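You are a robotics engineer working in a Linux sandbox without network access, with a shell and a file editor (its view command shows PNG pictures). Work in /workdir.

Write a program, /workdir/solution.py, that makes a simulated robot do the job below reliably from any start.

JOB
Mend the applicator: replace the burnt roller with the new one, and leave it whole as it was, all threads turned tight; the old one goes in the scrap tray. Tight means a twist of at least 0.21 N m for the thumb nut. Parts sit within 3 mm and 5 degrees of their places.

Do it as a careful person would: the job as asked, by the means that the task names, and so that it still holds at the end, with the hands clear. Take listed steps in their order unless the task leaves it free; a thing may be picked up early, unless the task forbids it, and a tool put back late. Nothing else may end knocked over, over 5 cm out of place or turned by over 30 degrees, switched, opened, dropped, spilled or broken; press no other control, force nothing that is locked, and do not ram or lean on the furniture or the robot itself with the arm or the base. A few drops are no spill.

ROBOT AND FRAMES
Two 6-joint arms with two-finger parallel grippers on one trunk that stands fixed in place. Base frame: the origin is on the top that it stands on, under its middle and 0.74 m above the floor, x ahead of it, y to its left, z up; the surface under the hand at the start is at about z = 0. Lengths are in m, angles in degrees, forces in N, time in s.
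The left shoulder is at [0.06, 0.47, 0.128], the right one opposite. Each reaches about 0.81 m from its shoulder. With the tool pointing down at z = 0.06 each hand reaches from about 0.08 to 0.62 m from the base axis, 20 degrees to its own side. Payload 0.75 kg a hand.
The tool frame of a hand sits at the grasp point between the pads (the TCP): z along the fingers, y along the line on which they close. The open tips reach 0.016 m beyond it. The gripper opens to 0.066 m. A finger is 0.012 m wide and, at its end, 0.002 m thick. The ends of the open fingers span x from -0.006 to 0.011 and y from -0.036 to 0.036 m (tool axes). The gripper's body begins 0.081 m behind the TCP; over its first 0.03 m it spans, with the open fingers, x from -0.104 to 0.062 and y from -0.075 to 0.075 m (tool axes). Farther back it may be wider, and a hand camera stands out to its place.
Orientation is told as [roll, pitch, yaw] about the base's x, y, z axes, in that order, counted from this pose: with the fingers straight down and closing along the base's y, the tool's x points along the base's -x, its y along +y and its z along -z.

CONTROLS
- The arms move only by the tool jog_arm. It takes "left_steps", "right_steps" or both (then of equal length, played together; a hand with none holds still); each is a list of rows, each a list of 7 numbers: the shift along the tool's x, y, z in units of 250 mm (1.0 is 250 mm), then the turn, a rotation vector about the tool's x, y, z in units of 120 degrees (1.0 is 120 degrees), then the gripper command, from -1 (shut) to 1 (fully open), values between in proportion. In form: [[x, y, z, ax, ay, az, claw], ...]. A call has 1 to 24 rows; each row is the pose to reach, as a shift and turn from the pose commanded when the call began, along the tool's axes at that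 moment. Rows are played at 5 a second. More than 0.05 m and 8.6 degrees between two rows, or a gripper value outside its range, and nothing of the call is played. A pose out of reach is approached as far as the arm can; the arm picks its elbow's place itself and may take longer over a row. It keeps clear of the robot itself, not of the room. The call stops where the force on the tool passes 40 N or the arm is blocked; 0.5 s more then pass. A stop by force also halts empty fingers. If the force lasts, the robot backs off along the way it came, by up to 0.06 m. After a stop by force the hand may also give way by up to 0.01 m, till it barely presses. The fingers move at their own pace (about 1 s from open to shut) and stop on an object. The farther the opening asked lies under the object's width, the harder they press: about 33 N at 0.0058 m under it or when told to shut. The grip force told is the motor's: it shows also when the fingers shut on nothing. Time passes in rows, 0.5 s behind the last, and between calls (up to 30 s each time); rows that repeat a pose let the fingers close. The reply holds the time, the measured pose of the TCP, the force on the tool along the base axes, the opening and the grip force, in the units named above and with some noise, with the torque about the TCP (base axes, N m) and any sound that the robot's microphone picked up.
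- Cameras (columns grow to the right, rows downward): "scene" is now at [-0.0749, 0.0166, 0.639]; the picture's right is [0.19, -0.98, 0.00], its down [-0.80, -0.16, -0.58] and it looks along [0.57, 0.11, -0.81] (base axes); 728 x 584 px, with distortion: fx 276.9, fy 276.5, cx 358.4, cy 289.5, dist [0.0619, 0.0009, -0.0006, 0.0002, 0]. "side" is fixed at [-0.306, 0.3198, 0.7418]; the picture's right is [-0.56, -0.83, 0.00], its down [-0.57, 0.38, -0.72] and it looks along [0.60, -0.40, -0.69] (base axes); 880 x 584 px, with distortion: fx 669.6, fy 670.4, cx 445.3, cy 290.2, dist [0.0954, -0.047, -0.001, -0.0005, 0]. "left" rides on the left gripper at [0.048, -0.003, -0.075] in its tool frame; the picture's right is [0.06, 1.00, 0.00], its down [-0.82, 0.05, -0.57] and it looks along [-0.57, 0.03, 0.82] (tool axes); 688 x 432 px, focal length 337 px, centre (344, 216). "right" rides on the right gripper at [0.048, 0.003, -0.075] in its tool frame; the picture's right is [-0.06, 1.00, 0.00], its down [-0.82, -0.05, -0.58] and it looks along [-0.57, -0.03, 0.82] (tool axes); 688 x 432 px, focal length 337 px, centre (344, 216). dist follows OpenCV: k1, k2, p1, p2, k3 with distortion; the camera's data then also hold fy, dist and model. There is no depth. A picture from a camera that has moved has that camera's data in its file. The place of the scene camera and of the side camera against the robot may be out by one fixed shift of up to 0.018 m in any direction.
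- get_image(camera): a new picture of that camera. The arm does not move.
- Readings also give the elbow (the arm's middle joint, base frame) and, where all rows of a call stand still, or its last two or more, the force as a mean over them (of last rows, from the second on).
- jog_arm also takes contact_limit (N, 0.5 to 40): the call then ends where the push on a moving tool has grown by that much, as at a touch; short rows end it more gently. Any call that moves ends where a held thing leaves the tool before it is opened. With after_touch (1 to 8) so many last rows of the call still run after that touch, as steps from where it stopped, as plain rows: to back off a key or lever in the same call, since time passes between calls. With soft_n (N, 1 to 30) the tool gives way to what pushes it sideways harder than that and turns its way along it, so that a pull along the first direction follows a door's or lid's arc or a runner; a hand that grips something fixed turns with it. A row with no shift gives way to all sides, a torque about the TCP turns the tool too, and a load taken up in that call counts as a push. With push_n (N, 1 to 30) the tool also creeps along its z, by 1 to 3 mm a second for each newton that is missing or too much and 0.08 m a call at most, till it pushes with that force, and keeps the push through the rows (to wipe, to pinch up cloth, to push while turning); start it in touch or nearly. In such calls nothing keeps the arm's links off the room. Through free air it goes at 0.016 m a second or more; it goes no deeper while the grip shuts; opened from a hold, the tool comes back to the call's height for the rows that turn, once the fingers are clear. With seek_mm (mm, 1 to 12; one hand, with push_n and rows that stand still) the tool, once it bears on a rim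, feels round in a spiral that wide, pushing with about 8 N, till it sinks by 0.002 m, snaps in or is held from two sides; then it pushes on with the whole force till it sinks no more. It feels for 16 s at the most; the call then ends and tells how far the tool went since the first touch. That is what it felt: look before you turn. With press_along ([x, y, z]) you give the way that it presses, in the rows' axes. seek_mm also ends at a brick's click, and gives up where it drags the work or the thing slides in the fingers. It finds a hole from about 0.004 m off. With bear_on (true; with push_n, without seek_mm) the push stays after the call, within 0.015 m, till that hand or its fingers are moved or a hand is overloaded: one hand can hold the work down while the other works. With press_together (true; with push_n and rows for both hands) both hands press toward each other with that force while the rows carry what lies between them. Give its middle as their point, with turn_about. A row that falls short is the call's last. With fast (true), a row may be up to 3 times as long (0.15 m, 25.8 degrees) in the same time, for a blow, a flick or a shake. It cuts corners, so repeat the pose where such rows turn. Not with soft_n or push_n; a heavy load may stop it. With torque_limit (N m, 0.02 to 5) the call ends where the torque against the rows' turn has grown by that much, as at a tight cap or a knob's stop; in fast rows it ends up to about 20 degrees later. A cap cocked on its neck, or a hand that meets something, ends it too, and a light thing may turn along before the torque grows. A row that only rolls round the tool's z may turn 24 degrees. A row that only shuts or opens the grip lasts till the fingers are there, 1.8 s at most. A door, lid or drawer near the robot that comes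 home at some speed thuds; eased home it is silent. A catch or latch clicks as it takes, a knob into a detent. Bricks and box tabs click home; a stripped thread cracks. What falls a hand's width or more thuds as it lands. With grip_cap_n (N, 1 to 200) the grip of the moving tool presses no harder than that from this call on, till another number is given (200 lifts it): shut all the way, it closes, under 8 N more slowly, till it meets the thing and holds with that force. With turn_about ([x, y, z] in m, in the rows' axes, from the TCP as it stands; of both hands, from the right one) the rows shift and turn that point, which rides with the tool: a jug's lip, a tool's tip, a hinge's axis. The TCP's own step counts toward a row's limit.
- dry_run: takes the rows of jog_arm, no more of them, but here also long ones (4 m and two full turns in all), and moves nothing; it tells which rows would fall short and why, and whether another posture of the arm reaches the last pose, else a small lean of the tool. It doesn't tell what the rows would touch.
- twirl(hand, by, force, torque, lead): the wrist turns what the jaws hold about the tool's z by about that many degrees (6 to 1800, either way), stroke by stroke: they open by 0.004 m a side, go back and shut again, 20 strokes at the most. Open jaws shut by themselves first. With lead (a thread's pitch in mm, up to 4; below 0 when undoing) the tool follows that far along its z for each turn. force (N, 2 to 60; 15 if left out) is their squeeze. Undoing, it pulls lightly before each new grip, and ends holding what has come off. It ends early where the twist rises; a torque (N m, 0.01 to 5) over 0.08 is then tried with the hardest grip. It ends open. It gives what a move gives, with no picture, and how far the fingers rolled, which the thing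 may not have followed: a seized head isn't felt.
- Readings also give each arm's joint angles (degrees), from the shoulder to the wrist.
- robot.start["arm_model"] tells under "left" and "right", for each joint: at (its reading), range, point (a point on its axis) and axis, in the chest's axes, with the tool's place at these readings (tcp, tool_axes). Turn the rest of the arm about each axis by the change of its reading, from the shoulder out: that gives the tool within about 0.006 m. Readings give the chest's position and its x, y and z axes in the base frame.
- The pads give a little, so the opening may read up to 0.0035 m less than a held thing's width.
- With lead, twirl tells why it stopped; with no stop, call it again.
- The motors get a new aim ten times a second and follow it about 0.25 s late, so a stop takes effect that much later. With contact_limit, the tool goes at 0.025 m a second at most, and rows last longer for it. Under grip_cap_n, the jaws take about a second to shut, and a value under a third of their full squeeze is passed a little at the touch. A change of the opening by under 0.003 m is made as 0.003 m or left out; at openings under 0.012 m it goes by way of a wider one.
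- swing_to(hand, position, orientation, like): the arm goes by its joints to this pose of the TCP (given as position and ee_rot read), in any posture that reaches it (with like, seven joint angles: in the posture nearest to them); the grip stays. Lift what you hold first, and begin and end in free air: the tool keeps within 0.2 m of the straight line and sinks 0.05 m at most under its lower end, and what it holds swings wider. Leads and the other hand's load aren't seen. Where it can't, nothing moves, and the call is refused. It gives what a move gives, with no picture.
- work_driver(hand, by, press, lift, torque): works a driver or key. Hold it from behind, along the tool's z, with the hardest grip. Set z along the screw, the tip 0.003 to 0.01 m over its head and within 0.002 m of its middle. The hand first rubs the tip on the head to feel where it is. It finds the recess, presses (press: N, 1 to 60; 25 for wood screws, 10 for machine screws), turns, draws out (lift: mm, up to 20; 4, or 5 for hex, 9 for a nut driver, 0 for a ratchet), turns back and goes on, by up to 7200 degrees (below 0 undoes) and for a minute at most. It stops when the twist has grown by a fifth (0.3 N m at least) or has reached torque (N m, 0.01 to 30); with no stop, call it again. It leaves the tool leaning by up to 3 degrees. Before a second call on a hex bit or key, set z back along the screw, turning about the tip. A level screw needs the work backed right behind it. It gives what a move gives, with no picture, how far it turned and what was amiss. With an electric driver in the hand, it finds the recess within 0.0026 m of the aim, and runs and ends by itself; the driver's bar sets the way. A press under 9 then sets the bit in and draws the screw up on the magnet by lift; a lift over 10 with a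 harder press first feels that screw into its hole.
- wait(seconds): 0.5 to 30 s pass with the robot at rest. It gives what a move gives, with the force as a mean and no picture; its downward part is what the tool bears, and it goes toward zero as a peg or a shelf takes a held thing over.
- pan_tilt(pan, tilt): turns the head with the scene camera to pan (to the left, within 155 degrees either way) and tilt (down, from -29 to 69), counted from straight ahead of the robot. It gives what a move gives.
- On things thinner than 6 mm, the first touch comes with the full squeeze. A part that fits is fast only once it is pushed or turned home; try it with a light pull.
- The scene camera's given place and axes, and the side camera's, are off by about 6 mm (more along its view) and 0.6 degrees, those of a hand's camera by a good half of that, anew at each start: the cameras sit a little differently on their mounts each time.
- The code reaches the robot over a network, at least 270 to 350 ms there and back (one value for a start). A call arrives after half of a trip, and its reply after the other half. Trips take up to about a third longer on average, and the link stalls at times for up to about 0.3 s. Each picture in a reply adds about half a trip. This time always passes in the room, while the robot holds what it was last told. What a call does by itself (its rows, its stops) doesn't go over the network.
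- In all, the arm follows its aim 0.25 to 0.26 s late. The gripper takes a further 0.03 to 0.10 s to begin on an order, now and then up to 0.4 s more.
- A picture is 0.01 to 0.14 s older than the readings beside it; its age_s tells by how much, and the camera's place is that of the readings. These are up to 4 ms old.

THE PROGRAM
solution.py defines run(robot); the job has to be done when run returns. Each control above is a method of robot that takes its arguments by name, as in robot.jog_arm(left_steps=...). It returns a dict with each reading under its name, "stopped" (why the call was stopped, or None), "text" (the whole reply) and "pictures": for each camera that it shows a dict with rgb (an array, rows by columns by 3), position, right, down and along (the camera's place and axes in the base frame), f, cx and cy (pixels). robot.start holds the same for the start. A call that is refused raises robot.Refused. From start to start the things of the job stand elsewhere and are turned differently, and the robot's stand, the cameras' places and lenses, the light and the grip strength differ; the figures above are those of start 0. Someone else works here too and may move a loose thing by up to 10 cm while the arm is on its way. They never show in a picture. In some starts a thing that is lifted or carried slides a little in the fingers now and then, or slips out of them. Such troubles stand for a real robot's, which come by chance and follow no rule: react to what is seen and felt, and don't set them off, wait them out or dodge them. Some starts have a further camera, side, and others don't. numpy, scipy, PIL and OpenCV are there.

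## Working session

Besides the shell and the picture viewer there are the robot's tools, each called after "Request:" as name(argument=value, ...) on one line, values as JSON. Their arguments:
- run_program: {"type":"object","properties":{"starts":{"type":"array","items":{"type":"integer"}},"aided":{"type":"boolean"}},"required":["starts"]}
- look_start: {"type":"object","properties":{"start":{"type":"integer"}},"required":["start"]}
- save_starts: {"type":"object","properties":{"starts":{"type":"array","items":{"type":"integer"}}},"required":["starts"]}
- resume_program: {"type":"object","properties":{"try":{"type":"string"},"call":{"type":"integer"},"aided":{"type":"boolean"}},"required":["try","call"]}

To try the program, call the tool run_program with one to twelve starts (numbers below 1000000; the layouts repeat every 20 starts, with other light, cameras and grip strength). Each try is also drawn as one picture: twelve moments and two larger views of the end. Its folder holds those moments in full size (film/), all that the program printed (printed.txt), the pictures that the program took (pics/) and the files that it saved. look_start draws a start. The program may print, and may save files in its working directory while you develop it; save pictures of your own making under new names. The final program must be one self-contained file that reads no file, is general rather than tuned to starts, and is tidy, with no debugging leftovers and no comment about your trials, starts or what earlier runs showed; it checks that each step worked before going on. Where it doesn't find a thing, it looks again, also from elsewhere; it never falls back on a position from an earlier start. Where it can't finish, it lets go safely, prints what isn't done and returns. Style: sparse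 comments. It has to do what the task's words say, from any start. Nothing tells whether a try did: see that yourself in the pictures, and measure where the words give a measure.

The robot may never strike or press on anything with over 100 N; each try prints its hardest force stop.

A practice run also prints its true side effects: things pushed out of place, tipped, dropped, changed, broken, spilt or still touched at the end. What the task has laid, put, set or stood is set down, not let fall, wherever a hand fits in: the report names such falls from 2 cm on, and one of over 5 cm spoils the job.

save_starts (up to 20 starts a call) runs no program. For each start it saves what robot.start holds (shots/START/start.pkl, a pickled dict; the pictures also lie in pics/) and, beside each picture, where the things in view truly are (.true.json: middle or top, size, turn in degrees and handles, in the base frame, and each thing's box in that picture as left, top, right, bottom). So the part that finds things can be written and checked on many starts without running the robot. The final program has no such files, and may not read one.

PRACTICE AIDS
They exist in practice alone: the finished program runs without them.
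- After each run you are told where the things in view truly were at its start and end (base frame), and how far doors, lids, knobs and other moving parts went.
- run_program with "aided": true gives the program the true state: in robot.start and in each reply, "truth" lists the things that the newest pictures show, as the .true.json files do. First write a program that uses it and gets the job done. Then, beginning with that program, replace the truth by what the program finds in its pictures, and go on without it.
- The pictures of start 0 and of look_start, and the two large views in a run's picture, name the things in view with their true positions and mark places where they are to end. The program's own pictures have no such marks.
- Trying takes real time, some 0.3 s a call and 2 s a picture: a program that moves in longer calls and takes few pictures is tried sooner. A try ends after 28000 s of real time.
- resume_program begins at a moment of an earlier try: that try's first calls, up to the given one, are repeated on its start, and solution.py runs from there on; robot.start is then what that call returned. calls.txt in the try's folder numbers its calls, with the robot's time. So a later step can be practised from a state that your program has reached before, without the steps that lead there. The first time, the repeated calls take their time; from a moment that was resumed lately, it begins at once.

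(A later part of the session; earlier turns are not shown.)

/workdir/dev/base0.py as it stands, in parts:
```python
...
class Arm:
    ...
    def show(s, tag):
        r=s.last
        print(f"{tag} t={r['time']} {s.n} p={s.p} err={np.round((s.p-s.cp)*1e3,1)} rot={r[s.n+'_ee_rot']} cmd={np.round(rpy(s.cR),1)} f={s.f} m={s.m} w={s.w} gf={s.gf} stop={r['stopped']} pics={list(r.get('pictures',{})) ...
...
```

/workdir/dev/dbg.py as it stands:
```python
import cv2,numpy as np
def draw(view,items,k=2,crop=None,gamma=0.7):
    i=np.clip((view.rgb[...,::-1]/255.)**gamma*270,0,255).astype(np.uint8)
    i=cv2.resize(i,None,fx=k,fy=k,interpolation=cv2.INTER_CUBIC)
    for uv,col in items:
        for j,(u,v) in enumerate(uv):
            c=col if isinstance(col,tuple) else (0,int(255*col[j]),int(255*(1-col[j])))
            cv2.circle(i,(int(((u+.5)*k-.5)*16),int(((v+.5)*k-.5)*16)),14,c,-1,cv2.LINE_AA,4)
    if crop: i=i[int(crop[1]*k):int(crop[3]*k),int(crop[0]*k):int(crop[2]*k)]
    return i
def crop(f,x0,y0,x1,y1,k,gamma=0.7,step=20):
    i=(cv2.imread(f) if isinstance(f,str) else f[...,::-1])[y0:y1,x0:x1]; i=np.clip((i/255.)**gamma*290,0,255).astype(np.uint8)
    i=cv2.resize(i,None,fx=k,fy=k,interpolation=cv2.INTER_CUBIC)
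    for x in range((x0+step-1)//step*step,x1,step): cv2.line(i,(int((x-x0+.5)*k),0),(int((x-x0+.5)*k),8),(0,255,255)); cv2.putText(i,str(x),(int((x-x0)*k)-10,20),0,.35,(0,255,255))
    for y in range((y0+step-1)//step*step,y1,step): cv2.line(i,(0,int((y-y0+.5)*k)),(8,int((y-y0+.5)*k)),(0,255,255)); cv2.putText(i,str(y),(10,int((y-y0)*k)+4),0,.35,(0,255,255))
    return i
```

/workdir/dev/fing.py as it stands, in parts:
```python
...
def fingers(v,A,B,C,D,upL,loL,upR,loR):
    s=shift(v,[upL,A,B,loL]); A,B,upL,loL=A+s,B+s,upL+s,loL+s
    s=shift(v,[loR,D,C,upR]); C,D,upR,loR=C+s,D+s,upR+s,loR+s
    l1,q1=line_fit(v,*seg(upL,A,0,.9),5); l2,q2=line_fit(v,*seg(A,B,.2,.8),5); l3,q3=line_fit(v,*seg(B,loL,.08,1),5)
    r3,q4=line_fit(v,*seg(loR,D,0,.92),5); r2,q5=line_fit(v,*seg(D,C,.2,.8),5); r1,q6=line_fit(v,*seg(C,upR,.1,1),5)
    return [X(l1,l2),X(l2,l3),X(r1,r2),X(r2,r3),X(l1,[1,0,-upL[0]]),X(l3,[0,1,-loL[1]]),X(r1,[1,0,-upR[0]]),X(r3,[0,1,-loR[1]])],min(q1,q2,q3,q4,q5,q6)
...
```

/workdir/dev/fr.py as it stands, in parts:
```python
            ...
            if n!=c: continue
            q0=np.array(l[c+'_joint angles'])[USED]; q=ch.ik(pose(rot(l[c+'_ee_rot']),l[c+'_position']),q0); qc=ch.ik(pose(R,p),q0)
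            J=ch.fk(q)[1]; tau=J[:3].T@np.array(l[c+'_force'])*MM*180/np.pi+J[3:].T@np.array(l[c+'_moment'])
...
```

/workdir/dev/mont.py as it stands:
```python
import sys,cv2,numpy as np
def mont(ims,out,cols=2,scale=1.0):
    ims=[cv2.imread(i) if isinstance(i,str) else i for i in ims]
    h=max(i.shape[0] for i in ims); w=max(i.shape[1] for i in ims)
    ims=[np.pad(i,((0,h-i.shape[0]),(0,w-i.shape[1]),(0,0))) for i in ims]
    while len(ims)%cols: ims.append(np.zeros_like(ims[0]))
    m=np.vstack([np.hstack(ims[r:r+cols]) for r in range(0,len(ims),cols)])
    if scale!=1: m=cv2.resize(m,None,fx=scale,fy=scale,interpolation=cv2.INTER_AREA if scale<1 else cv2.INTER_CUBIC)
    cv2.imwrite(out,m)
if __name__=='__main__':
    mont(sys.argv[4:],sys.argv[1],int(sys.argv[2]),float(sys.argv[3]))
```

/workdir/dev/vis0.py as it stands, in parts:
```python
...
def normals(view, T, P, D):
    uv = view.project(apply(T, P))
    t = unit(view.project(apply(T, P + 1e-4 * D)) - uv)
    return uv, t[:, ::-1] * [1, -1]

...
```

```bash
mkdir -p /workdir/src; cd /workdir; cat > src/a_geom.py <<'EOF'
"""Replace the burnt roller of the glue applicator.

The head camera finds things roughly. The hand cameras fit outline models to the applicator and its parts,
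which also calibrates each arm. Shapes are given in mm, poses in m, angles in degrees.
"""
import cv2
import numpy as np
from numpy.linalg import inv, norm
from scipy.spatial.transform import Rotation

MM = 1e-3
UP = np.array([0., 0., 1.])
FINGERS_DOWN = np.diag([-1., 1., -1.])


class Trouble(Exception):
    """A step that cannot be finished."""


# ---------------------------------------------------------------- poses

def pose(R=None, p=(0, 0, 0)):
    T = np.eye(4)
    if R is not None:
        T[:3, :3] = R
    T[:3, 3] = p
    return T


def turn(vector):
    return Rotation.from_rotvec(vector, degrees=True).as_matrix()


def turn_of(R):
    return Rotation.from_matrix(R[:3, :3]).as_rotvec(degrees=True)


def apply(T, points):
    return np.asarray(points) @ T[:3, :3].T + T[:3, 3]


def unit(v):
    return v / np.maximum(norm(v, axis=-1, keepdims=True), 1e-12)


def standing(x, y, z=0., yaw=0.):
    return pose(turn(UP * yaw), (x, y, z))


def raised(T, height):
    return pose(None, UP * height) @ T


def yaw_of(T):
    return np.degrees(np.arctan2(T[1, 0], T[0, 0]))


def lean_of(T):
    return np.degrees(np.arccos(np.clip(T[2, 2], -1, 1)))


def wrap(angle, period=360):
    return (angle + period / 2) % period - period / 2


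def gap(A, B):
    """Shift (mm) and turn that lead from pose A to pose B, in the outer frame."""
    return np.r_[(B[:3, 3] - A[:3, 3]) / MM, turn_of(B[:3, :3] @ A[:3, :3].T)]


def between(A, B, share):
    d = gap(A, B) * share
    return pose(turn(d[3:]) @ A[:3, :3], A[:3, 3] + d[:3] * MM)


def nudge(x, pivot):
    R = turn(x[3:])
    return pose(R, x[:3] * MM + pivot - R @ pivot)


def squared_up(columns):
    u, _, vt = np.linalg.svd(np.column_stack(columns))
    return u @ vt

EOF
cat > src/b_shapes.py <<'EOF'

# ---------------------------------------------------------------- shapes

def segment(p, q, step):
    n = int(max(2, norm(q - p) / step))
    return p + (np.arange(n) + 0.5)[:, None] / n * (q - p), np.tile(unit(q - p), (n, 1))


class Lines:
    def __init__(self, *corners):
        self.corners = np.array(corners, float) * MM

    def edges(self, eye, step):
        return [segment(p, q, step) for p, q in zip(self.corners, self.corners[1:])]

    def hides(self, points, eye):
        return np.zeros(len(points), bool)


class Ring(Lines):
    """A circle drawn on a level face that looks up (facing 1) or down (facing -1)."""

    def __init__(self, x, y, z, r, facing=1):
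        self.middle, self.r, self.facing = np.array([x, y, z]) * MM, r * MM, facing

    def edges(self, eye, step):
        if (eye[2] - self.middle[2]) * self.facing < 0:
            return []
        a = np.linspace(0, 2 * np.pi, int(max(10, 2 * np.pi * self.r / step)), endpoint=False)
        out = np.column_stack([np.cos(a), np.sin(a), 0 * a])
        return [(self.middle + self.r * out, np.cross(UP, out))]


class Box:
    def __init__(self, x, y, z, drawn=True):
        self.lo, self.hi = np.array([x, y, z], float).T * MM
        self.drawn = drawn

    def edges(self, eye, step):
        ends, facing = np.array([self.lo, self.hi]), np.array([eye < self.lo, eye > self.hi])
        found = []
        for a, b in ((0, 1), (1, 2), (2, 0)) if self.drawn else ():
            for i, j in ((0, 0), (0, 1), (1, 0), (1, 1)):
                if facing[i, a] or facing[j, b]:
                    line = ends.copy()
                    line[:, a], line[:, b] = ends[i, a], ends[j, b]
                    found.append(segment(*line, step))
        return found

    def hides(self, points, eye):
        d = eye - points + 1e-12
        a, b = (self.lo + 2e-4 - points) / d, (self.hi - 2e-4 - points) / d
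        near, far = np.minimum(a, b).max(1), np.maximum(a, b).min(1)
        return (near < far) & (far > 0) & (near < 1)

    def distance(self, points):
        d = np.maximum(self.lo - points, points - self.hi)
        return norm(np.maximum(d, 0), axis=1) + np.minimum(d.max(1), 0)


class Cylinder:
    def __init__(self, x, y, z, r, drawn=True):
        self.xy, self.z, self.r = np.array([x, y]) * MM, np.array(z) * MM, r * MM
        self.rims = [Ring(x, y, level, r, facing=0) for level in z]
        self.drawn = drawn

    def edges(self, eye, step):
        if not self.drawn:
            return []
        found = [edge for rim in self.rims for edge in rim.edges(eye, step)]
        d = eye[:2] - self.xy
        if norm(d) > 1.05 * self.r:
            for a in np.arctan2(d[1], d[0]) + np.array([-1, 1]) * np.arccos(self.r / norm(d)):
                xy = self.xy + self.r * np.array([np.cos(a), np.sin(a)])
                found.append(segment(np.r_[xy, self.z[0]], np.r_[xy, self.z[1]], step))
        return found

    def hides(self, points, eye):
        d = eye - points + 1e-12
        a, b = (self.z[0] + 1e-4 - points[:, 2]) / d[:, 2], (self.z[1] - 1e-4 - points[:, 2]) / d[:, 2]
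        near, far = np.maximum(np.minimum(a, b), 0), np.minimum(np.maximum(a, b), 1)
        o, d = points[:, :2] - self.xy, d[:, :2]
        t = np.clip(-(o * d).sum(1) / (d * d).sum(1), near, far)
        return (near < far) & (norm(o + t[:, None] * d, axis=1) < self.r - 1e-4)

    def distance(self, points):
        d = np.column_stack([norm(points[:, :2] - self.xy, axis=1) - self.r,
                             np.maximum(self.z[0] - points[:, 2], points[:, 2] - self.z[1])])
        return norm(np.maximum(d, 0), axis=1) + np.minimum(d.max(1), 0)

EOF
cat > src/c_models.py <<'EOF'

# The applicator's frame: on the table under the roller's shaft, y toward the glue pot.
MACHINE = [
    Box((-60, 60), (-110.4, 149.4), (0, 7), drawn=False),
    Lines((-60, -110.4, 7), (60, -110.4, 7), (60, 149.4, 7), (-60, 149.4, 7), (-60, -110.4, 7)),
    Box((-35.6, 35.6), (-87.8, 121.3), (7, 29.6)),
    Box((-12.9, 12.9), (-84.3, -34.7), (30, 87)),
    Box((-10.8, 10.8), (22.3, 49.4), (30, 38)),
    Cylinder(0, 84.2, (30, 74), 32.9),
    Cylinder(0, 84.2, (74, 76.5), 35.8, drawn=False), Ring(0, 84.2, 76.8, 36.1),
    Cylinder(0, 84.2, (77, 91.7), 5.7, drawn=False), Ring(0, 84.2, 91.7, 5.9),
    *[Ring(x, y, 10, r) for x in (-48, 48) for y in (-98.5, 138) for r in (2.7, 6)],
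    Cylinder(0, 0, (30, 98), 4.5), Cylinder(0, -46, (87, 112), 4), Cylinder(0, -74, (87, 97), 2.7),
]
ROLLER = [Cylinder(0, 0, (0, 52), 17.6), Ring(0, 0, 52, 5.5), Ring(0, 0, 0, 5.5, -1)]
BRIDGE = [Box((-12.8, 12.8), (-49, 49), (0, 12)),
          *[Ring(0, y, z, r, facing) for y, r in ((35, 5.5), (-11, 4.6), (-39, 3.6)) for z, facing in ((12, 1), (0, -1))]]
NUT = [Cylinder(0, 0, (8, 20), 15.1), Cylinder(0, 0, (0, 8), 8.6), Ring(0, 0, 20, 4.1)]

# Outline of a finger as its hand camera sees it: tool x, distance outward from the pad, tool z.
FINGER = np.array([(15.25, 14.9, -15), (9.4, 1.85, 14.8), (9.4, 0.1, 14.8), (-0.3, 0.05, 14.8), (-18.6, 5.1, -35)])

EOF
cat > src/d_vision.py <<'EOF'

# ---------------------------------------------------------------- outline fitting

class View:
    """One picture. Poses given to it lead from a thing's frame to the camera's."""

    def __init__(self, picture):
        self.rgb = np.asarray(picture['rgb'], np.float32)
        self.smooth = cv2.GaussianBlur(self.rgb, (0, 0), 0.8)
        self.size = np.array(self.rgb.shape[1::-1])
        self.f = np.array([picture['f'], picture.get('fy', picture['f'])])
        self.centre = np.array([picture['cx'], picture['cy']]) - 0.5
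        self.dist = np.array(picture.get('dist', np.zeros(5)), float)
        self.told = pose(squared_up([picture[k] for k in ('right', 'down', 'along')]), picture['position'])
        self.camera = self.told
        self.blind = np.zeros(self.rgb.shape[:2], bool)
        self.ridges = None

    def project(self, points):
        q = points[..., :2] / np.maximum(points[..., 2:], 1e-3)
        if self.dist.any():
            k1, k2, p1, p2, k3 = self.dist
            q = np.clip(q, -2, 2)
            x, y = q[..., 0], q[..., 1]
            r = x * x + y * y
            s = 1 + r * (k1 + r * (k2 + r * k3))
            q = np.stack([x * s + 2 * p1 * x * y + p2 * (r + 2 * x * x),
                          y * s + p1 * (r + 2 * y * y) + 2 * p2 * x * y], -1)
        return q * self.f + self.centre

    def pixels(self, world_points):
        return self.project(apply(inv(self.camera), world_points))

    def on_level(self, pixels, z):
        """World points at height z that these pixels show."""
        q = (np.reshape(pixels, (-1, 1, 2)) - self.centre) / self.f
        q = cv2.undistortPoints(q, np.eye(3), self.dist).reshape(-1, 2)
        d = np.column_stack([q, np.ones(len(q))]) @ self.camera[:3, :3].T
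        return self.camera[:3, 3] + d * (z - self.camera[2, 3]) / np.minimum(d[:, 2:], -1e-3)

    def sample(self, uv, image=None):
        uv = uv.astype(np.float32)
        return cv2.remap(self.smooth if image is None else image, uv[..., 0], uv[..., 1], cv2.INTER_LINEAR,
                         borderMode=cv2.BORDER_REPLICATE)

    def sees(self, uv):
        ij = np.clip(uv.round().astype(int), 0, self.size - 1)
        return (uv > 3).all(-1) & (uv < self.size - 4).all(-1) & ~self.blind[ij[..., 1], ij[..., 0]]

    def outline(self, shapes, T, others=(), spacing=5.):
        """Visible edge points of the shapes, with their pixels and normals."""
        eye = inv(T)[:3, 3]
        step = spacing * np.clip(norm(eye) * 0.85, 0.07, 0.8) / self.f[0]
        points, along = (np.concatenate(x) for x in zip(*[e for s in shapes for e in s.edges(eye, step)]))
        seen = apply(T, points)
        keep = (seen[:, 2] > 0.02) & self.sees(self.project(seen))
        for group, place in [(shapes, T), *others]:
            local, eye = apply(inv(place), seen), inv(place)[:3, 3]
            for shape in group:
                keep &= ~shape.hides(local, eye)
        points, uv = points[keep], self.project(seen[keep])
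        tangent = unit(self.project(apply(T, points + 1e-4 * along[keep])) - uv)
        return points, uv, tangent[:, ::-1] * [1, -1]

    def crossings(self, uv, normal, reach):
        """Offsets and strengths of the picture's edges along each normal."""
        s = np.arange(-reach - 1.5, reach + 1.6, 0.5)
        line = uv[:, None] + s[:, None] * normal[:, None]
        beside = (normal[:, ::-1] * [1, -1])[:, None]
        colour = sum(self.sample(line + k * beside) for k in (-1.2, 0, 1.2)) / 3
        g = norm(colour[:, 2:] - colour[:, :-2], axis=2) / np.sqrt(colour[:, 1:-1].mean(2) + 15)
        a, b, c = g[:, :-2], g[:, 1:-1], g[:, 2:]
        peak = (b > a) & (b >= c)
        g = b * peak
        strength = g ** 2 / (g ** 2 + 1) * np.sqrt(g / (g.max(1, keepdims=True) + 1e-6))
        return s[2:-2] + 0.25 * peak * (a - c) / np.minimum(a - 2 * b + c, -1e-6), strength

    def best_shifts(self, uv, normal, reach, count=3):
        """Shifts in the picture that lay an outline best on edges of the same direction."""
        if self.ridges is None:
            soft = cv2.GaussianBlur(self.rgb, (0, 0), 1.6)
            scale = 8 * np.sqrt(soft.mean(2, keepdims=True) + 15)
            gx, gy = cv2.Sobel(soft, -1, 1, 0) / scale, cv2.Sobel(soft, -1, 0, 1) / scale
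            xx, xy, yy = (gx * gx).sum(2), (gx * gy).sum(2), (gy * gy).sum(2)
            angles = np.arange(12, dtype=np.float32) * np.pi / 12
            g = [np.sqrt(np.abs(xx * c * c + 2 * xy * c * s + yy * s * s)) for c, s in zip(np.cos(angles), np.sin(angles))]
            g = [np.maximum(g[k] - g[k - 6], 0) * ~self.blind for k in range(12)]
            self.ridges = [x / (x + 0.5) for x in g]
        maps, side = [np.pad(g, reach) for g in self.ridges], 2 * reach + 1
        kinds = np.round(np.arctan2(normal[:, 1], normal[:, 0]) * 12 / np.pi).astype(int) % 12
        score = sum(maps[k][v:v + side, u:u + side] for (u, v), k in zip(uv.round().astype(int), kinds)) / len(uv)
        tops = np.argwhere(score >= cv2.dilate(score, np.ones((9, 9), np.uint8)))
        tops = tops[np.argsort(-score[tuple(tops.T)])[:count]]
        return [(score[v, u], np.array([u, v]) - reach) for v, u in tops]


class Fit:
    """Pose of shapes in a view, drawn toward a guess.

    slack is how far the guess may be off: shifts (mm) and turns about the pivot, in the shapes' own axes.
    quality is the share of the outline that lies on edges.
    """

    def __init__(self, view, shapes, guess, slack, pivot=(0, 0, 0), others=()):
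        self.view, self.shapes, self.guess, self.others = view, shapes, guess, others
        self.slack, self.pivot = np.array(slack, float), np.array(pivot, float)
        self.T, self.quality, self.count = guess, 0., 0

    def at(self, x):
        return self.guess @ nudge(x, self.pivot)

    def flow(self, x, points):
        uv = self.view.project(apply(self.at(x), points))
        return np.stack([self.view.project(apply(self.at(x + 0.01 * e), points)) - uv for e in np.eye(6)], -1) / 0.01

    def refine(self, x=np.zeros(6), widths=(5, 3, 2, 1.5, 1, 1, 0.8)):
        for width in widths:
            points, uv, normal = self.view.outline(self.shapes, self.at(x), self.others)
            if len(points) < 8:
                return self
            offset, strength = self.view.crossings(uv, normal, np.ceil(2.5 * width + 1))
            J = np.einsum('nij,ni->nj', self.flow(x, points), normal)
            dx = np.zeros(6)
            for _ in range(3):
                w = strength * np.exp(-0.5 * ((offset - (J @ dx)[:, None]) / width) ** 2)
                total = w.sum(1)
                trust = total / (total + 0.3) / (2 * width) ** 2
                aim = (w * offset).sum(1) / (total + 1e-9)
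                dx = np.linalg.solve(J.T @ (J * trust[:, None]) + np.diag(self.slack ** -2),
                                     J.T @ (trust * aim) - x / self.slack ** 2)
            x = x + dx
        hits = (strength * (np.abs(offset - (J @ dx)[:, None]) < 1.2)).max(1)
        if hits.mean() > self.quality:
            self.T, self.quality, self.count, self.x = self.at(x), hits.mean(), len(points), x
            self.points, self.hits = points, hits
        return self

    def search(self, reach, starts=(np.zeros(6),), tries=3):
        seeds = []
        for start in starts:
            points, uv, normal = self.view.outline(self.shapes, self.at(start), self.others, spacing=7.)
            if len(points) < 8:
                continue
            middle = points.mean(0)
            for score, shift in self.view.best_shifts(uv, normal, int(reach)):
                goal, x = self.view.project(apply(self.at(start), middle)) + shift, start
                for _ in range(2):
                    J, give = self.flow(x, middle), self.slack ** 2 * [1, 1, 1, 1, 1, 0]
                    miss = goal - self.view.project(apply(self.at(x), middle))
                    x = x + give * (J.T @ np.linalg.solve((J * give) @ J.T + 0.01 * np.eye(2), miss))
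                seeds.append((score, x))
        for _, x in sorted(seeds, key=lambda seed: -seed[0])[:tries]:
            self.refine(x, widths=(3, 2, 2, 1.5, 1, 1, 0.8))
        return self


def variants(axis, values):
    return [np.eye(6)[axis] * value for value in values]


def placed(shapes, T):
    return [Placed(shape, T) for shape in shapes]


class Placed:
    """A shape set somewhere in another frame."""

    def __init__(self, shape, T):
        self.shape, self.T, self.back = shape, T, inv(T)

    def edges(self, eye, step):
        return [(apply(self.T, p), d @ self.T[:3, :3].T) for p, d in self.shape.edges(apply(self.back, eye), step)]

    def hides(self, points, eye):
        return self.shape.hides(apply(self.back, points), apply(self.back, eye))


def finger_outline(side, width):
    return (FINGER + [0, width / 2 / MM, 0]) * [1, side, 1]


def finger_mask(view, mount, width):
    mask = np.zeros(view.blind.shape, np.uint8)
    for side in (-1, 1):
        top, a, b, c, low = view.project(apply(inv(mount), finger_outline(side, width) * MM))
        knee = a + (top - a) * 72 / (top - a)[1]
        corners = [a, b, c, c + 3 * (low - c), (side * 2000, 2000), (side * 2000, knee[1]), knee]
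        cv2.fillPoly(mask, [np.round(corners).astype(np.int32)], 1)
    return cv2.dilate(mask, np.ones((7, 7), np.uint8)) > 0


def fit_mount(view, mount, width):
    """Where a hand camera truly sits, from the outline of the fingers."""
    shapes = []
    for side in (-1, 1):
        top, a, b, c, low = finger_outline(side, width)
        shapes += [Lines(top, a), Lines(b, c), Lines(b, c), Lines(c, low)]
    depths = [np.r_[mount[:3, 2] * d, 0, 0, 0] for d in np.arange(-12, 12.1, 1.5)]
    fit = Fit(view, shapes, inv(mount), (3, 3, 5, 0.3, 0.3, 0.3), mount[:3, 3]).search(30, depths)
    return inv(fit.T), fit.quality

EOF
cat > dev/lib.py <<'EOF'
import glob,pickle,sys
for _f in sorted(glob.glob('/workdir/src/[a-y]_*.py')): exec(compile(open(_f).read(),_f,'exec'))
np.set_printoptions(suppress=True,linewidth=200)
from dbg import draw,crop
from mont import mont
def rot(rpy): return Rotation.from_euler('xyz', rpy, degrees=True).as_matrix() @ FINGERS_DOWN
EOF
cat > dev/t_mount.py <<'EOF'
from lib import *
import time
old=pickle.load(open('/workdir/dev/fing.pkl','rb')); X=[]
t=time.time()
for c in ('right','left'):
    for s in range(20):
        d=pickle.load(open(f'/workdir/shots/{s}/start.pkl','rb')); v=View(d['pictures'][c])
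        M=inv(pose(rot(d[c+'_ee_rot']),d[c+'_position']))@v.told
        m,q=fit_mount(v,M,d[c+'_grip_width'])
        uv=v.project(apply(inv(m),np.vstack([finger_outline(k,0.0659)[2:4] for k in (-1,1)])*MM))
        X.append(gap(M,m))
        print(c,s,round(q,2),np.round(gap(M,m),1),np.round(np.abs(uv-old[c][s][0][:4]).max(),1))
print(time.time()-t,np.mean(X,0),np.std(X,0))
EOF
cd dev; python3 t_mount.py | awk 'NR%3==0 || /^[0-9]/ || $3<0.8'
```

```text
right 2 0.95 [-1.2  2.8  1.8  0.1 -0.1  0.3] 1.9
right 5 0.92 [ 4.6  2.1 -6.7  0.  -0.   0.2] 1.7
right 8 0.98 [-0.6 -0.8 -0.6 -0.1 -0.   0. ] 1.7
right 11 0.98 [-1.3  1.  -3.7 -0.1  0.  -0.2] 1.3
right 14 0.93 [ 0.6 -1.9 -2.2  0.1 -0.2  0.3] 2.0
right 17 0.94 [-2.8 -2.6 -1.6  0.3 -0.3  0.1] 1.6
left 0 0.9 [-4.5 -0.2  1.   0.1 -0.  -0.2] 1.6
left 3 0.89 [-0.2 -1.7 -1.3 -0.2 -0.  -0.1] 2.3
left 6 0.88 [-1.6 -1.6  4.6 -0.2  0.   0.1] 1.4
left 9 0.94 [ 3.2 -1.8 -1.3 -0.  -0.  -0.2] 1.8
left 12 0.93 [ 2.  -5.5 -4.1  0.   0.1 -0.1] 1.4
left 15 0.93 [ 7.1 -0.2 -9.9 -0.3 -0.1 -0.3] 2.2
left 18 0.98 [-3.6 -0.5  0.7  0.1  0.2 -0.4] 1.5
7.588157415390015 [ 0.46055045 -0.83419159 -1.39029145 -0.07193924  0.0298469   0.01749055] [2.61636718 1.91451085 3.23246673 0.18460829 0.13126819 0.21010691]
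```

```bash
cd /workdir && ls -la . src dev && cat src/a_geom.py src/b_shapes.py
```

```text
.:
total 36
drwxr-xr-x  8 agent agent 4096 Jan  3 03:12 .
drwxr-xr-x 22 root  root  4096 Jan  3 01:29 ..
drwxr-xr-x  2 agent agent 4096 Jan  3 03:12 dev
drwxr-xr-x  2 agent agent 4096 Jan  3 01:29 pics
drwxr-xr-x 11 agent agent 4096 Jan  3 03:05 runs
drwxr-xr-x 22 agent agent 4096 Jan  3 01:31 shots
-rw-r--r--  1 agent agent 3294 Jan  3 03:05 solution.py
drwxr-xr-x  2 agent agent 4096 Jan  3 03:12 src
drwxr-xr-x  3 agent agent 4096 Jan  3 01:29 start0

dev:
total 359924
drwxr-xr-x 2 agent agent      4096 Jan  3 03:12 .
drwxr-xr-x 8 agent agent      4096 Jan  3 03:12 ..
-rw-r--r-- 1 agent agent      1270 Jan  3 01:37 Ts.pkl
-rw-r--r-- 1 agent agent      4315 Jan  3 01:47 ba.py
-rw-r--r-- 1 agent agent       499 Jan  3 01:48 ba1.py
-rw-r--r-- 1 agent agent      1889 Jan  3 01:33 base0.py
-rw-r--r-- 1 agent agent      1157 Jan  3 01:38 dbg.py
-rw-r--r-- 1 agent agent     22276 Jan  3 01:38 fing.pkl
-rw-r--r-- 1 agent agent      2585 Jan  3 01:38 fing.py
-rw-r--r-- 1 agent agent      3997 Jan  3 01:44 fing2.pkl
-rw-r--r-- 1 agent agent      3571 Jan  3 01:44 fing2.py
-rw-r--r-- 1 agent agent      1120 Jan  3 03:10 fr.py
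-rw-r--r-- 1 agent agent      1329 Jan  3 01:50 jo.py
-rw-r--r-- 1 agent agent      2217 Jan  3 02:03 kin.py
-rw-r--r-- 1 agent agent       311 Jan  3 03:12 lib.py
-rw-r--r-- 1 agent agent   2479241 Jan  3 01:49 m.png
-rw-r--r-- 1 agent agent   4578266 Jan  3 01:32 m0.png
-rw-r--r-- 1 agent agent   4520761 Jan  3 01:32 m1.png
-rw-r--r-- 1 agent agent       641 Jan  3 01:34 mont.py
-rw-r--r-- 1 agent agent      8957 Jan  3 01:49 par.pkl
-rw-r--r-- 1 agent agent       624 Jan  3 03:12 t_mount.py
-rw-r--r-- 1 agent agent 356854502 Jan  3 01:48 views.pkl
-rw-r--r-- 1 agent agent     10985 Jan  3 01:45 vis0.py

src:
total 32
drwxr-xr-x 2 agent agent 4096 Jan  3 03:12 .
drwxr-xr-x 8 agent agent 4096 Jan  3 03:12 ..
-rw-r--r-- 1 agent agent 1904 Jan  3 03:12 a_geom.py
-rw-r--r-- 1 agent agent 3653 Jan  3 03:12 b_shapes.py
-rw-r--r-- 1 agent agent 1353 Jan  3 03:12 c_models.py
-rw-r--r-- 1 agent agent 9830 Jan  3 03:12 d_vision.py
"""Replace the burnt roller of the glue applicator.

The head camera finds things roughly. The hand cameras fit outline models to the applicator and its parts,
which also calibrates each arm. Shapes are given in mm, poses in m, angles in degrees.
"""
import cv2
import numpy as np
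from numpy.linalg import inv, norm
from scipy.spatial.transform import Rotation

MM = 1e-3
UP = np.array([0., 0., 1.])
FINGERS_DOWN = np.diag([-1., 1., -1.])


class Trouble(Exception):
    """A step that cannot be finished."""


# ---------------------------------------------------------------- poses

def pose(R=None, p=(0, 0, 0)):
    T = np.eye(4)
    if R is not None:
        T[:3, :3] = R
    T[:3, 3] = p
    return T


def turn(vector):
    return Rotation.from_rotvec(vector, degrees=True).as_matrix()


def turn_of(R):
    return Rotation.from_matrix(R[:3, :3]).as_rotvec(degrees=True)


def apply(T, points):
    return np.asarray(points) @ T[:3, :3].T + T[:3, 3]


def unit(v):
    return v / np.maximum(norm(v, axis=-1, keepdims=True), 1e-12)


def standing(x, y, z=0., yaw=0.):
    return pose(turn(UP * yaw), (x, y, z))


def raised(T, height):
    return pose(None, UP * height) @ T


def yaw_of(T):
    return np.degrees(np.arctan2(T[1, 0], T[0, 0]))


def lean_of(T):
    return np.degrees(np.arccos(np.clip(T[2, 2], -1, 1)))


def wrap(angle, period=360):
    return (angle + period / 2) % period - period / 2


def gap(A, B):
    """Shift (mm) and turn that lead from pose A to pose B, in the outer frame."""
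    return np.r_[(B[:3, 3] - A[:3, 3]) / MM, turn_of(B[:3, :3] @ A[:3, :3].T)]


def between(A, B, share):
    d = gap(A, B) * share
    return pose(turn(d[3:]) @ A[:3, :3], A[:3, 3] + d[:3] * MM)


def nudge(x, pivot):
    R = turn(x[3:])
    return pose(R, x[:3] * MM + pivot - R @ pivot)


def squared_up(columns):
    u, _, vt = np.linalg.svd(np.column_stack(columns))
    return u @ vt


# ---------------------------------------------------------------- shapes

def segment(p, q, step):
    n = int(max(2, norm(q - p) / step))
    return p + (np.arange(n) + 0.5)[:, None] / n * (q - p), np.tile(unit(q - p), (n, 1))


class Lines:
    def __init__(self, *corners):
        self.corners = np.array(corners, float) * MM

    def edges(self, eye, step):
        return [segment(p, q, step) for p, q in zip(self.corners, self.corners[1:])]

    def hides(self, points, eye):
        return np.zeros(len(points), bool)


class Ring(Lines):
    """A circle drawn on a level face that looks up (facing 1) or down (facing -1)."""

    def __init__(self, x, y, z, r, facing=1):
        self.middle, self.r, self.facing = np.array([x, y, z]) * MM, r * MM, facing

    def edges(self, eye, step):
        if (eye[2] - self.middle[2]) * self.facing < 0:
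            return []
        a = np.linspace(0, 2 * np.pi, int(max(10, 2 * np.pi * self.r / step)), endpoint=False)
        out = np.column_stack([np.cos(a), np.sin(a), 0 * a])
        return [(self.middle + self.r * out, np.cross(UP, out))]


class Box:
    def __init__(self, x, y, z, drawn=True):
        self.lo, self.hi = np.array([x, y, z], float).T * MM
        self.drawn = drawn

    def edges(self, eye, step):
        ends, facing = np.array([self.lo, self.hi]), np.array([eye < self.lo, eye > self.hi])
        found = []
        for a, b in ((0, 1), (1, 2), (2, 0)) if self.drawn else ():
            for i, j in ((0, 0), (0, 1), (1, 0), (1, 1)):
                if facing[i, a] or facing[j, b]:
                    line = ends.copy()
                    line[:, a], line[:, b] = ends[i, a], ends[j, b]
                    found.append(segment(*line, step))
        return found

    def hides(self, points, eye):
        d = eye - points + 1e-12
        a, b = (self.lo + 2e-4 - points) / d, (self.hi - 2e-4 - points) / d
        near, far = np.minimum(a, b).max(1), np.maximum(a, b).min(1)
        return (near < far) & (far > 0) & (near < 1)

    def distance(self, points):
        d = np.maximum(self.lo - points, points - self.hi)
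        return norm(np.maximum(d, 0), axis=1) + np.minimum(d.max(1), 0)


class Cylinder:
    def __init__(self, x, y, z, r, drawn=True):
        self.xy, self.z, self.r = np.array([x, y]) * MM, np.array(z) * MM, r * MM
        self.rims = [Ring(x, y, level, r, facing=0) for level in z]
        self.drawn = drawn

    def edges(self, eye, step):
        if not self.drawn:
            return []
        found = [edge for rim in self.rims for edge in rim.edges(eye, step)]
        d = eye[:2] - self.xy
        if norm(d) > 1.05 * self.r:
            for a in np.arctan2(d[1], d[0]) + np.array([-1, 1]) * np.arccos(self.r / norm(d)):
                xy = self.xy + self.r * np.array([np.cos(a), np.sin(a)])
                found.append(segment(np.r_[xy, self.z[0]], np.r_[xy, self.z[1]], step))
        return found

    def hides(self, points, eye):
        d = eye - points + 1e-12
        a, b = (self.z[0] + 1e-4 - points[:, 2]) / d[:, 2], (self.z[1] - 1e-4 - points[:, 2]) / d[:, 2]
        near, far = np.maximum(np.minimum(a, b), 0), np.minimum(np.maximum(a, b), 1)
        o, d = points[:, :2] - self.xy, d[:, :2]
        t = np.clip(-(o * d).sum(1) / (d * d).sum(1), near, far)
        return (near < far) & (norm(o + t[:, None] * d, axis=1) < self.r - 1e-4)

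    def distance(self, points):
        d = np.column_stack([norm(points[:, :2] - self.xy, axis=1) - self.r,
                             np.maximum(self.z[0] - points[:, 2], points[:, 2] - self.z[1])])
        return norm(np.maximum(d, 0), axis=1) + np.minimum(d.max(1), 0)
```

```bash
cd /workdir && cat src/c_models.py src/d_vision.py
```

```text
# The applicator's frame: on the table under the roller's shaft, y toward the glue pot.
MACHINE = [
    Box((-60, 60), (-110.4, 149.4), (0, 7), drawn=False),
    Lines((-60, -110.4, 7), (60, -110.4, 7), (60, 149.4, 7), (-60, 149.4, 7), (-60, -110.4, 7)),
    Box((-35.6, 35.6), (-87.8, 121.3), (7, 29.6)),
    Box((-12.9, 12.9), (-84.3, -34.7), (30, 87)),
    Box((-10.8, 10.8), (22.3, 49.4), (30, 38)),
    Cylinder(0, 84.2, (30, 74), 32.9),
    Cylinder(0, 84.2, (74, 76.5), 35.8, drawn=False), Ring(0, 84.2, 76.8, 36.1),
    Cylinder(0, 84.2, (77, 91.7), 5.7, drawn=False), Ring(0, 84.2, 91.7, 5.9),
    *[Ring(x, y, 10, r) for x in (-48, 48) for y in (-98.5, 138) for r in (2.7, 6)],
    Cylinder(0, 0, (30, 98), 4.5), Cylinder(0, -46, (87, 112), 4), Cylinder(0, -74, (87, 97), 2.7),
]
ROLLER = [Cylinder(0, 0, (0, 52), 17.6), Ring(0, 0, 52, 5.5), Ring(0, 0, 0, 5.5, -1)]
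BRIDGE = [Box((-12.8, 12.8), (-49, 49), (0, 12)),
          *[Ring(0, y, z, r, facing) for y, r in ((35, 5.5), (-11, 4.6), (-39, 3.6)) for z, facing in ((12, 1), (0, -1))]]
NUT = [Cylinder(0, 0, (8, 20), 15.1), Cylinder(0, 0, (0, 8), 8.6), Ring(0, 0, 20, 4.1)]

# Outline of a finger as its hand camera sees it: tool x, distance outward from the pad, tool z.
FINGER = np.array([(15.25, 14.9, -15), (9.4, 1.85, 14.8), (9.4, 0.1, 14.8), (-0.3, 0.05, 14.8), (-18.6, 5.1, -35)])


# ---------------------------------------------------------------- outline fitting

class View:
    """One picture. Poses given to it lead from a thing's frame to the camera's."""

    def __init__(self, picture):
        self.rgb = np.asarray(picture['rgb'], np.float32)
        self.smooth = cv2.GaussianBlur(self.rgb, (0, 0), 0.8)
        self.size = np.array(self.rgb.shape[1::-1])
        self.f = np.array([picture['f'], picture.get('fy', picture['f'])])
        self.centre = np.array([picture['cx'], picture['cy']]) - 0.5
        self.dist = np.array(picture.get('dist', np.zeros(5)), float)
        self.told = pose(squared_up([picture[k] for k in ('right', 'down', 'along')]), picture['position'])
        self.camera = self.told
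        self.blind = np.zeros(self.rgb.shape[:2], bool)
        self.ridges = None

    def project(self, points):
        q = points[..., :2] / np.maximum(points[..., 2:], 1e-3)
        if self.dist.any():
            k1, k2, p1, p2, k3 = self.dist
            q = np.clip(q, -2, 2)
            x, y = q[..., 0], q[..., 1]
            r = x * x + y * y
            s = 1 + r * (k1 + r * (k2 + r * k3))
            q = np.stack([x * s + 2 * p1 * x * y + p2 * (r + 2 * x * x),
                          y * s + p1 * (r + 2 * y * y) + 2 * p2 * x * y], -1)
        return q * self.f + self.centre

    def pixels(self, world_points):
        return self.project(apply(inv(self.camera), world_points))

    def on_level(self, pixels, z):
        """World points at height z that these pixels show."""
        q = (np.reshape(pixels, (-1, 1, 2)) - self.centre) / self.f
        q = cv2.undistortPoints(q, np.eye(3), self.dist).reshape(-1, 2)
        d = np.column_stack([q, np.ones(len(q))]) @ self.camera[:3, :3].T
        return self.camera[:3, 3] + d * (z - self.camera[2, 3]) / np.minimum(d[:, 2:], -1e-3)

    def sample(self, uv, image=None):
        uv = uv.astype(np.float32)
        return cv2.remap(self.smooth if image is None else image, uv[..., 0], uv[..., 1], cv2.INTER_LINEAR,
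                         borderMode=cv2.BORDER_REPLICATE)

    def sees(self, uv):
        ij = np.clip(uv.round().astype(int), 0, self.size - 1)
        return (uv > 3).all(-1) & (uv < self.size - 4).all(-1) & ~self.blind[ij[..., 1], ij[..., 0]]

    def outline(self, shapes, T, others=(), spacing=5.):
        """Visible edge points of the shapes, with their pixels and normals."""
        eye = inv(T)[:3, 3]
        step = spacing * np.clip(norm(eye) * 0.85, 0.07, 0.8) / self.f[0]
        points, along = (np.concatenate(x) for x in zip(*[e for s in shapes for e in s.edges(eye, step)]))
        seen = apply(T, points)
        keep = (seen[:, 2] > 0.02) & self.sees(self.project(seen))
        for group, place in [(shapes, T), *others]:
            local, eye = apply(inv(place), seen), inv(place)[:3, 3]
            for shape in group:
                keep &= ~shape.hides(local, eye)
        points, uv = points[keep], self.project(seen[keep])
        tangent = unit(self.project(apply(T, points + 1e-4 * along[keep])) - uv)
        return points, uv, tangent[:, ::-1] * [1, -1]

    def crossings(self, uv, normal, reach):
        """Offsets and strengths of the picture's edges along each normal."""
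        s = np.arange(-reach - 1.5, reach + 1.6, 0.5)
        line = uv[:, None] + s[:, None] * normal[:, None]
        beside = (normal[:, ::-1] * [1, -1])[:, None]
        colour = sum(self.sample(line + k * beside) for k in (-1.2, 0, 1.2)) / 3
        g = norm(colour[:, 2:] - colour[:, :-2], axis=2) / np.sqrt(colour[:, 1:-1].mean(2) + 15)
        a, b, c = g[:, :-2], g[:, 1:-1], g[:, 2:]
        peak = (b > a) & (b >= c)
        g = b * peak
        strength = g ** 2 / (g ** 2 + 1) * np.sqrt(g / (g.max(1, keepdims=True) + 1e-6))
        return s[2:-2] + 0.25 * peak * (a - c) / np.minimum(a - 2 * b + c, -1e-6), strength

    def best_shifts(self, uv, normal, reach, count=3):
        """Shifts in the picture that lay an outline best on edges of the same direction."""
        if self.ridges is None:
            soft = cv2.GaussianBlur(self.rgb, (0, 0), 1.6)
            scale = 8 * np.sqrt(soft.mean(2, keepdims=True) + 15)
            gx, gy = cv2.Sobel(soft, -1, 1, 0) / scale, cv2.Sobel(soft, -1, 0, 1) / scale
            xx, xy, yy = (gx * gx).sum(2), (gx * gy).sum(2), (gy * gy).sum(2)
            angles = np.arange(12, dtype=np.float32) * np.pi / 12
            g = [np.sqrt(np.abs(xx * c * c + 2 * xy * c * s + yy * s * s)) for c, s in zip(np.cos(angles), np.sin(angles))]
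            g = [np.maximum(g[k] - g[k - 6], 0) * ~self.blind for k in range(12)]
            self.ridges = [x / (x + 0.5) for x in g]
        maps, side = [np.pad(g, reach) for g in self.ridges], 2 * reach + 1
        kinds = np.round(np.arctan2(normal[:, 1], normal[:, 0]) * 12 / np.pi).astype(int) % 12
        score = sum(maps[k][v:v + side, u:u + side] for (u, v), k in zip(uv.round().astype(int), kinds)) / len(uv)
        tops = np.argwhere(score >= cv2.dilate(score, np.ones((9, 9), np.uint8)))
        tops = tops[np.argsort(-score[tuple(tops.T)])[:count]]
        return [(score[v, u], np.array([u, v]) - reach) for v, u in tops]


class Fit:
    """Pose of shapes in a view, drawn toward a guess.

    slack is how far the guess may be off: shifts (mm) and turns about the pivot, in the shapes' own axes.
    quality is the share of the outline that lies on edges.
    """

    def __init__(self, view, shapes, guess, slack, pivot=(0, 0, 0), others=()):
        self.view, self.shapes, self.guess, self.others = view, shapes, guess, others
        self.slack, self.pivot = np.array(slack, float), np.array(pivot, float)
        self.T, self.quality, self.count = guess, 0., 0

    def at(self, x):
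        return self.guess @ nudge(x, self.pivot)

    def flow(self, x, points):
        uv = self.view.project(apply(self.at(x), points))
        return np.stack([self.view.project(apply(self.at(x + 0.01 * e), points)) - uv for e in np.eye(6)], -1) / 0.01

    def refine(self, x=np.zeros(6), widths=(5, 3, 2, 1.5, 1, 1, 0.8)):
        for width in widths:
            points, uv, normal = self.view.outline(self.shapes, self.at(x), self.others)
            if len(points) < 8:
                return self
            offset, strength = self.view.crossings(uv, normal, np.ceil(2.5 * width + 1))
            J = np.einsum('nij,ni->nj', self.flow(x, points), normal)
            dx = np.zeros(6)
            for _ in range(3):
                w = strength * np.exp(-0.5 * ((offset - (J @ dx)[:, None]) / width) ** 2)
                total = w.sum(1)
                trust = total / (total + 0.3) / (2 * width) ** 2
                aim = (w * offset).sum(1) / (total + 1e-9)
                dx = np.linalg.solve(J.T @ (J * trust[:, None]) + np.diag(self.slack ** -2),
                                     J.T @ (trust * aim) - x / self.slack ** 2)
            x = x + dx
        hits = (strength * (np.abs(offset - (J @ dx)[:, None]) < 1.2)).max(1)
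        if hits.mean() > self.quality:
            self.T, self.quality, self.count, self.x = self.at(x), hits.mean(), len(points), x
            self.points, self.hits = points, hits
        return self

    def search(self, reach, starts=(np.zeros(6),), tries=3):
        seeds = []
        for start in starts:
            points, uv, normal = self.view.outline(self.shapes, self.at(start), self.others, spacing=7.)
            if len(points) < 8:
                continue
            middle = points.mean(0)
            for score, shift in self.view.best_shifts(uv, normal, int(reach)):
                goal, x = self.view.project(apply(self.at(start), middle)) + shift, start
                for _ in range(2):
                    J, give = self.flow(x, middle), self.slack ** 2 * [1, 1, 1, 1, 1, 0]
                    miss = goal - self.view.project(apply(self.at(x), middle))
                    x = x + give * (J.T @ np.linalg.solve((J * give) @ J.T + 0.01 * np.eye(2), miss))
                seeds.append((score, x))
        for _, x in sorted(seeds, key=lambda seed: -seed[0])[:tries]:
            self.refine(x, widths=(3, 2, 2, 1.5, 1, 1, 0.8))
        return self


def variants(axis, values):
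    return [np.eye(6)[axis] * value for value in values]


def placed(shapes, T):
    return [Placed(shape, T) for shape in shapes]


class Placed:
    """A shape set somewhere in another frame."""

    def __init__(self, shape, T):
        self.shape, self.T, self.back = shape, T, inv(T)

    def edges(self, eye, step):
        return [(apply(self.T, p), d @ self.T[:3, :3].T) for p, d in self.shape.edges(apply(self.back, eye), step)]

    def hides(self, points, eye):
        return self.shape.hides(apply(self.back, points), apply(self.back, eye))


def finger_outline(side, width):
    return (FINGER + [0, width / 2 / MM, 0]) * [1, side, 1]


def finger_mask(view, mount, width):
    mask = np.zeros(view.blind.shape, np.uint8)
    for side in (-1, 1):
        top, a, b, c, low = view.project(apply(inv(mount), finger_outline(side, width) * MM))
        knee = a + (top - a) * 72 / (top - a)[1]
        corners = [a, b, c, c + 3 * (low - c), (side * 2000, 2000), (side * 2000, knee[1]), knee]
        cv2.fillPoly(mask, [np.round(corners).astype(np.int32)], 1)
    return cv2.dilate(mask, np.ones((7, 7), np.uint8)) > 0


def fit_mount(view, mount, width):
    """Where a hand camera truly sits, from the outline of the fingers."""
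    shapes = []
    for side in (-1, 1):
        top, a, b, c, low = finger_outline(side, width)
        shapes += [Lines(top, a), Lines(b, c), Lines(b, c), Lines(c, low)]
    depths = [np.r_[mount[:3, 2] * d, 0, 0, 0] for d in np.arange(-12, 12.1, 1.5)]
    fit = Fit(view, shapes, inv(mount), (3, 3, 5, 0.3, 0.3, 0.3), mount[:3, 3]).search(30, depths)
    return inv(fit.T), fit.quality
```

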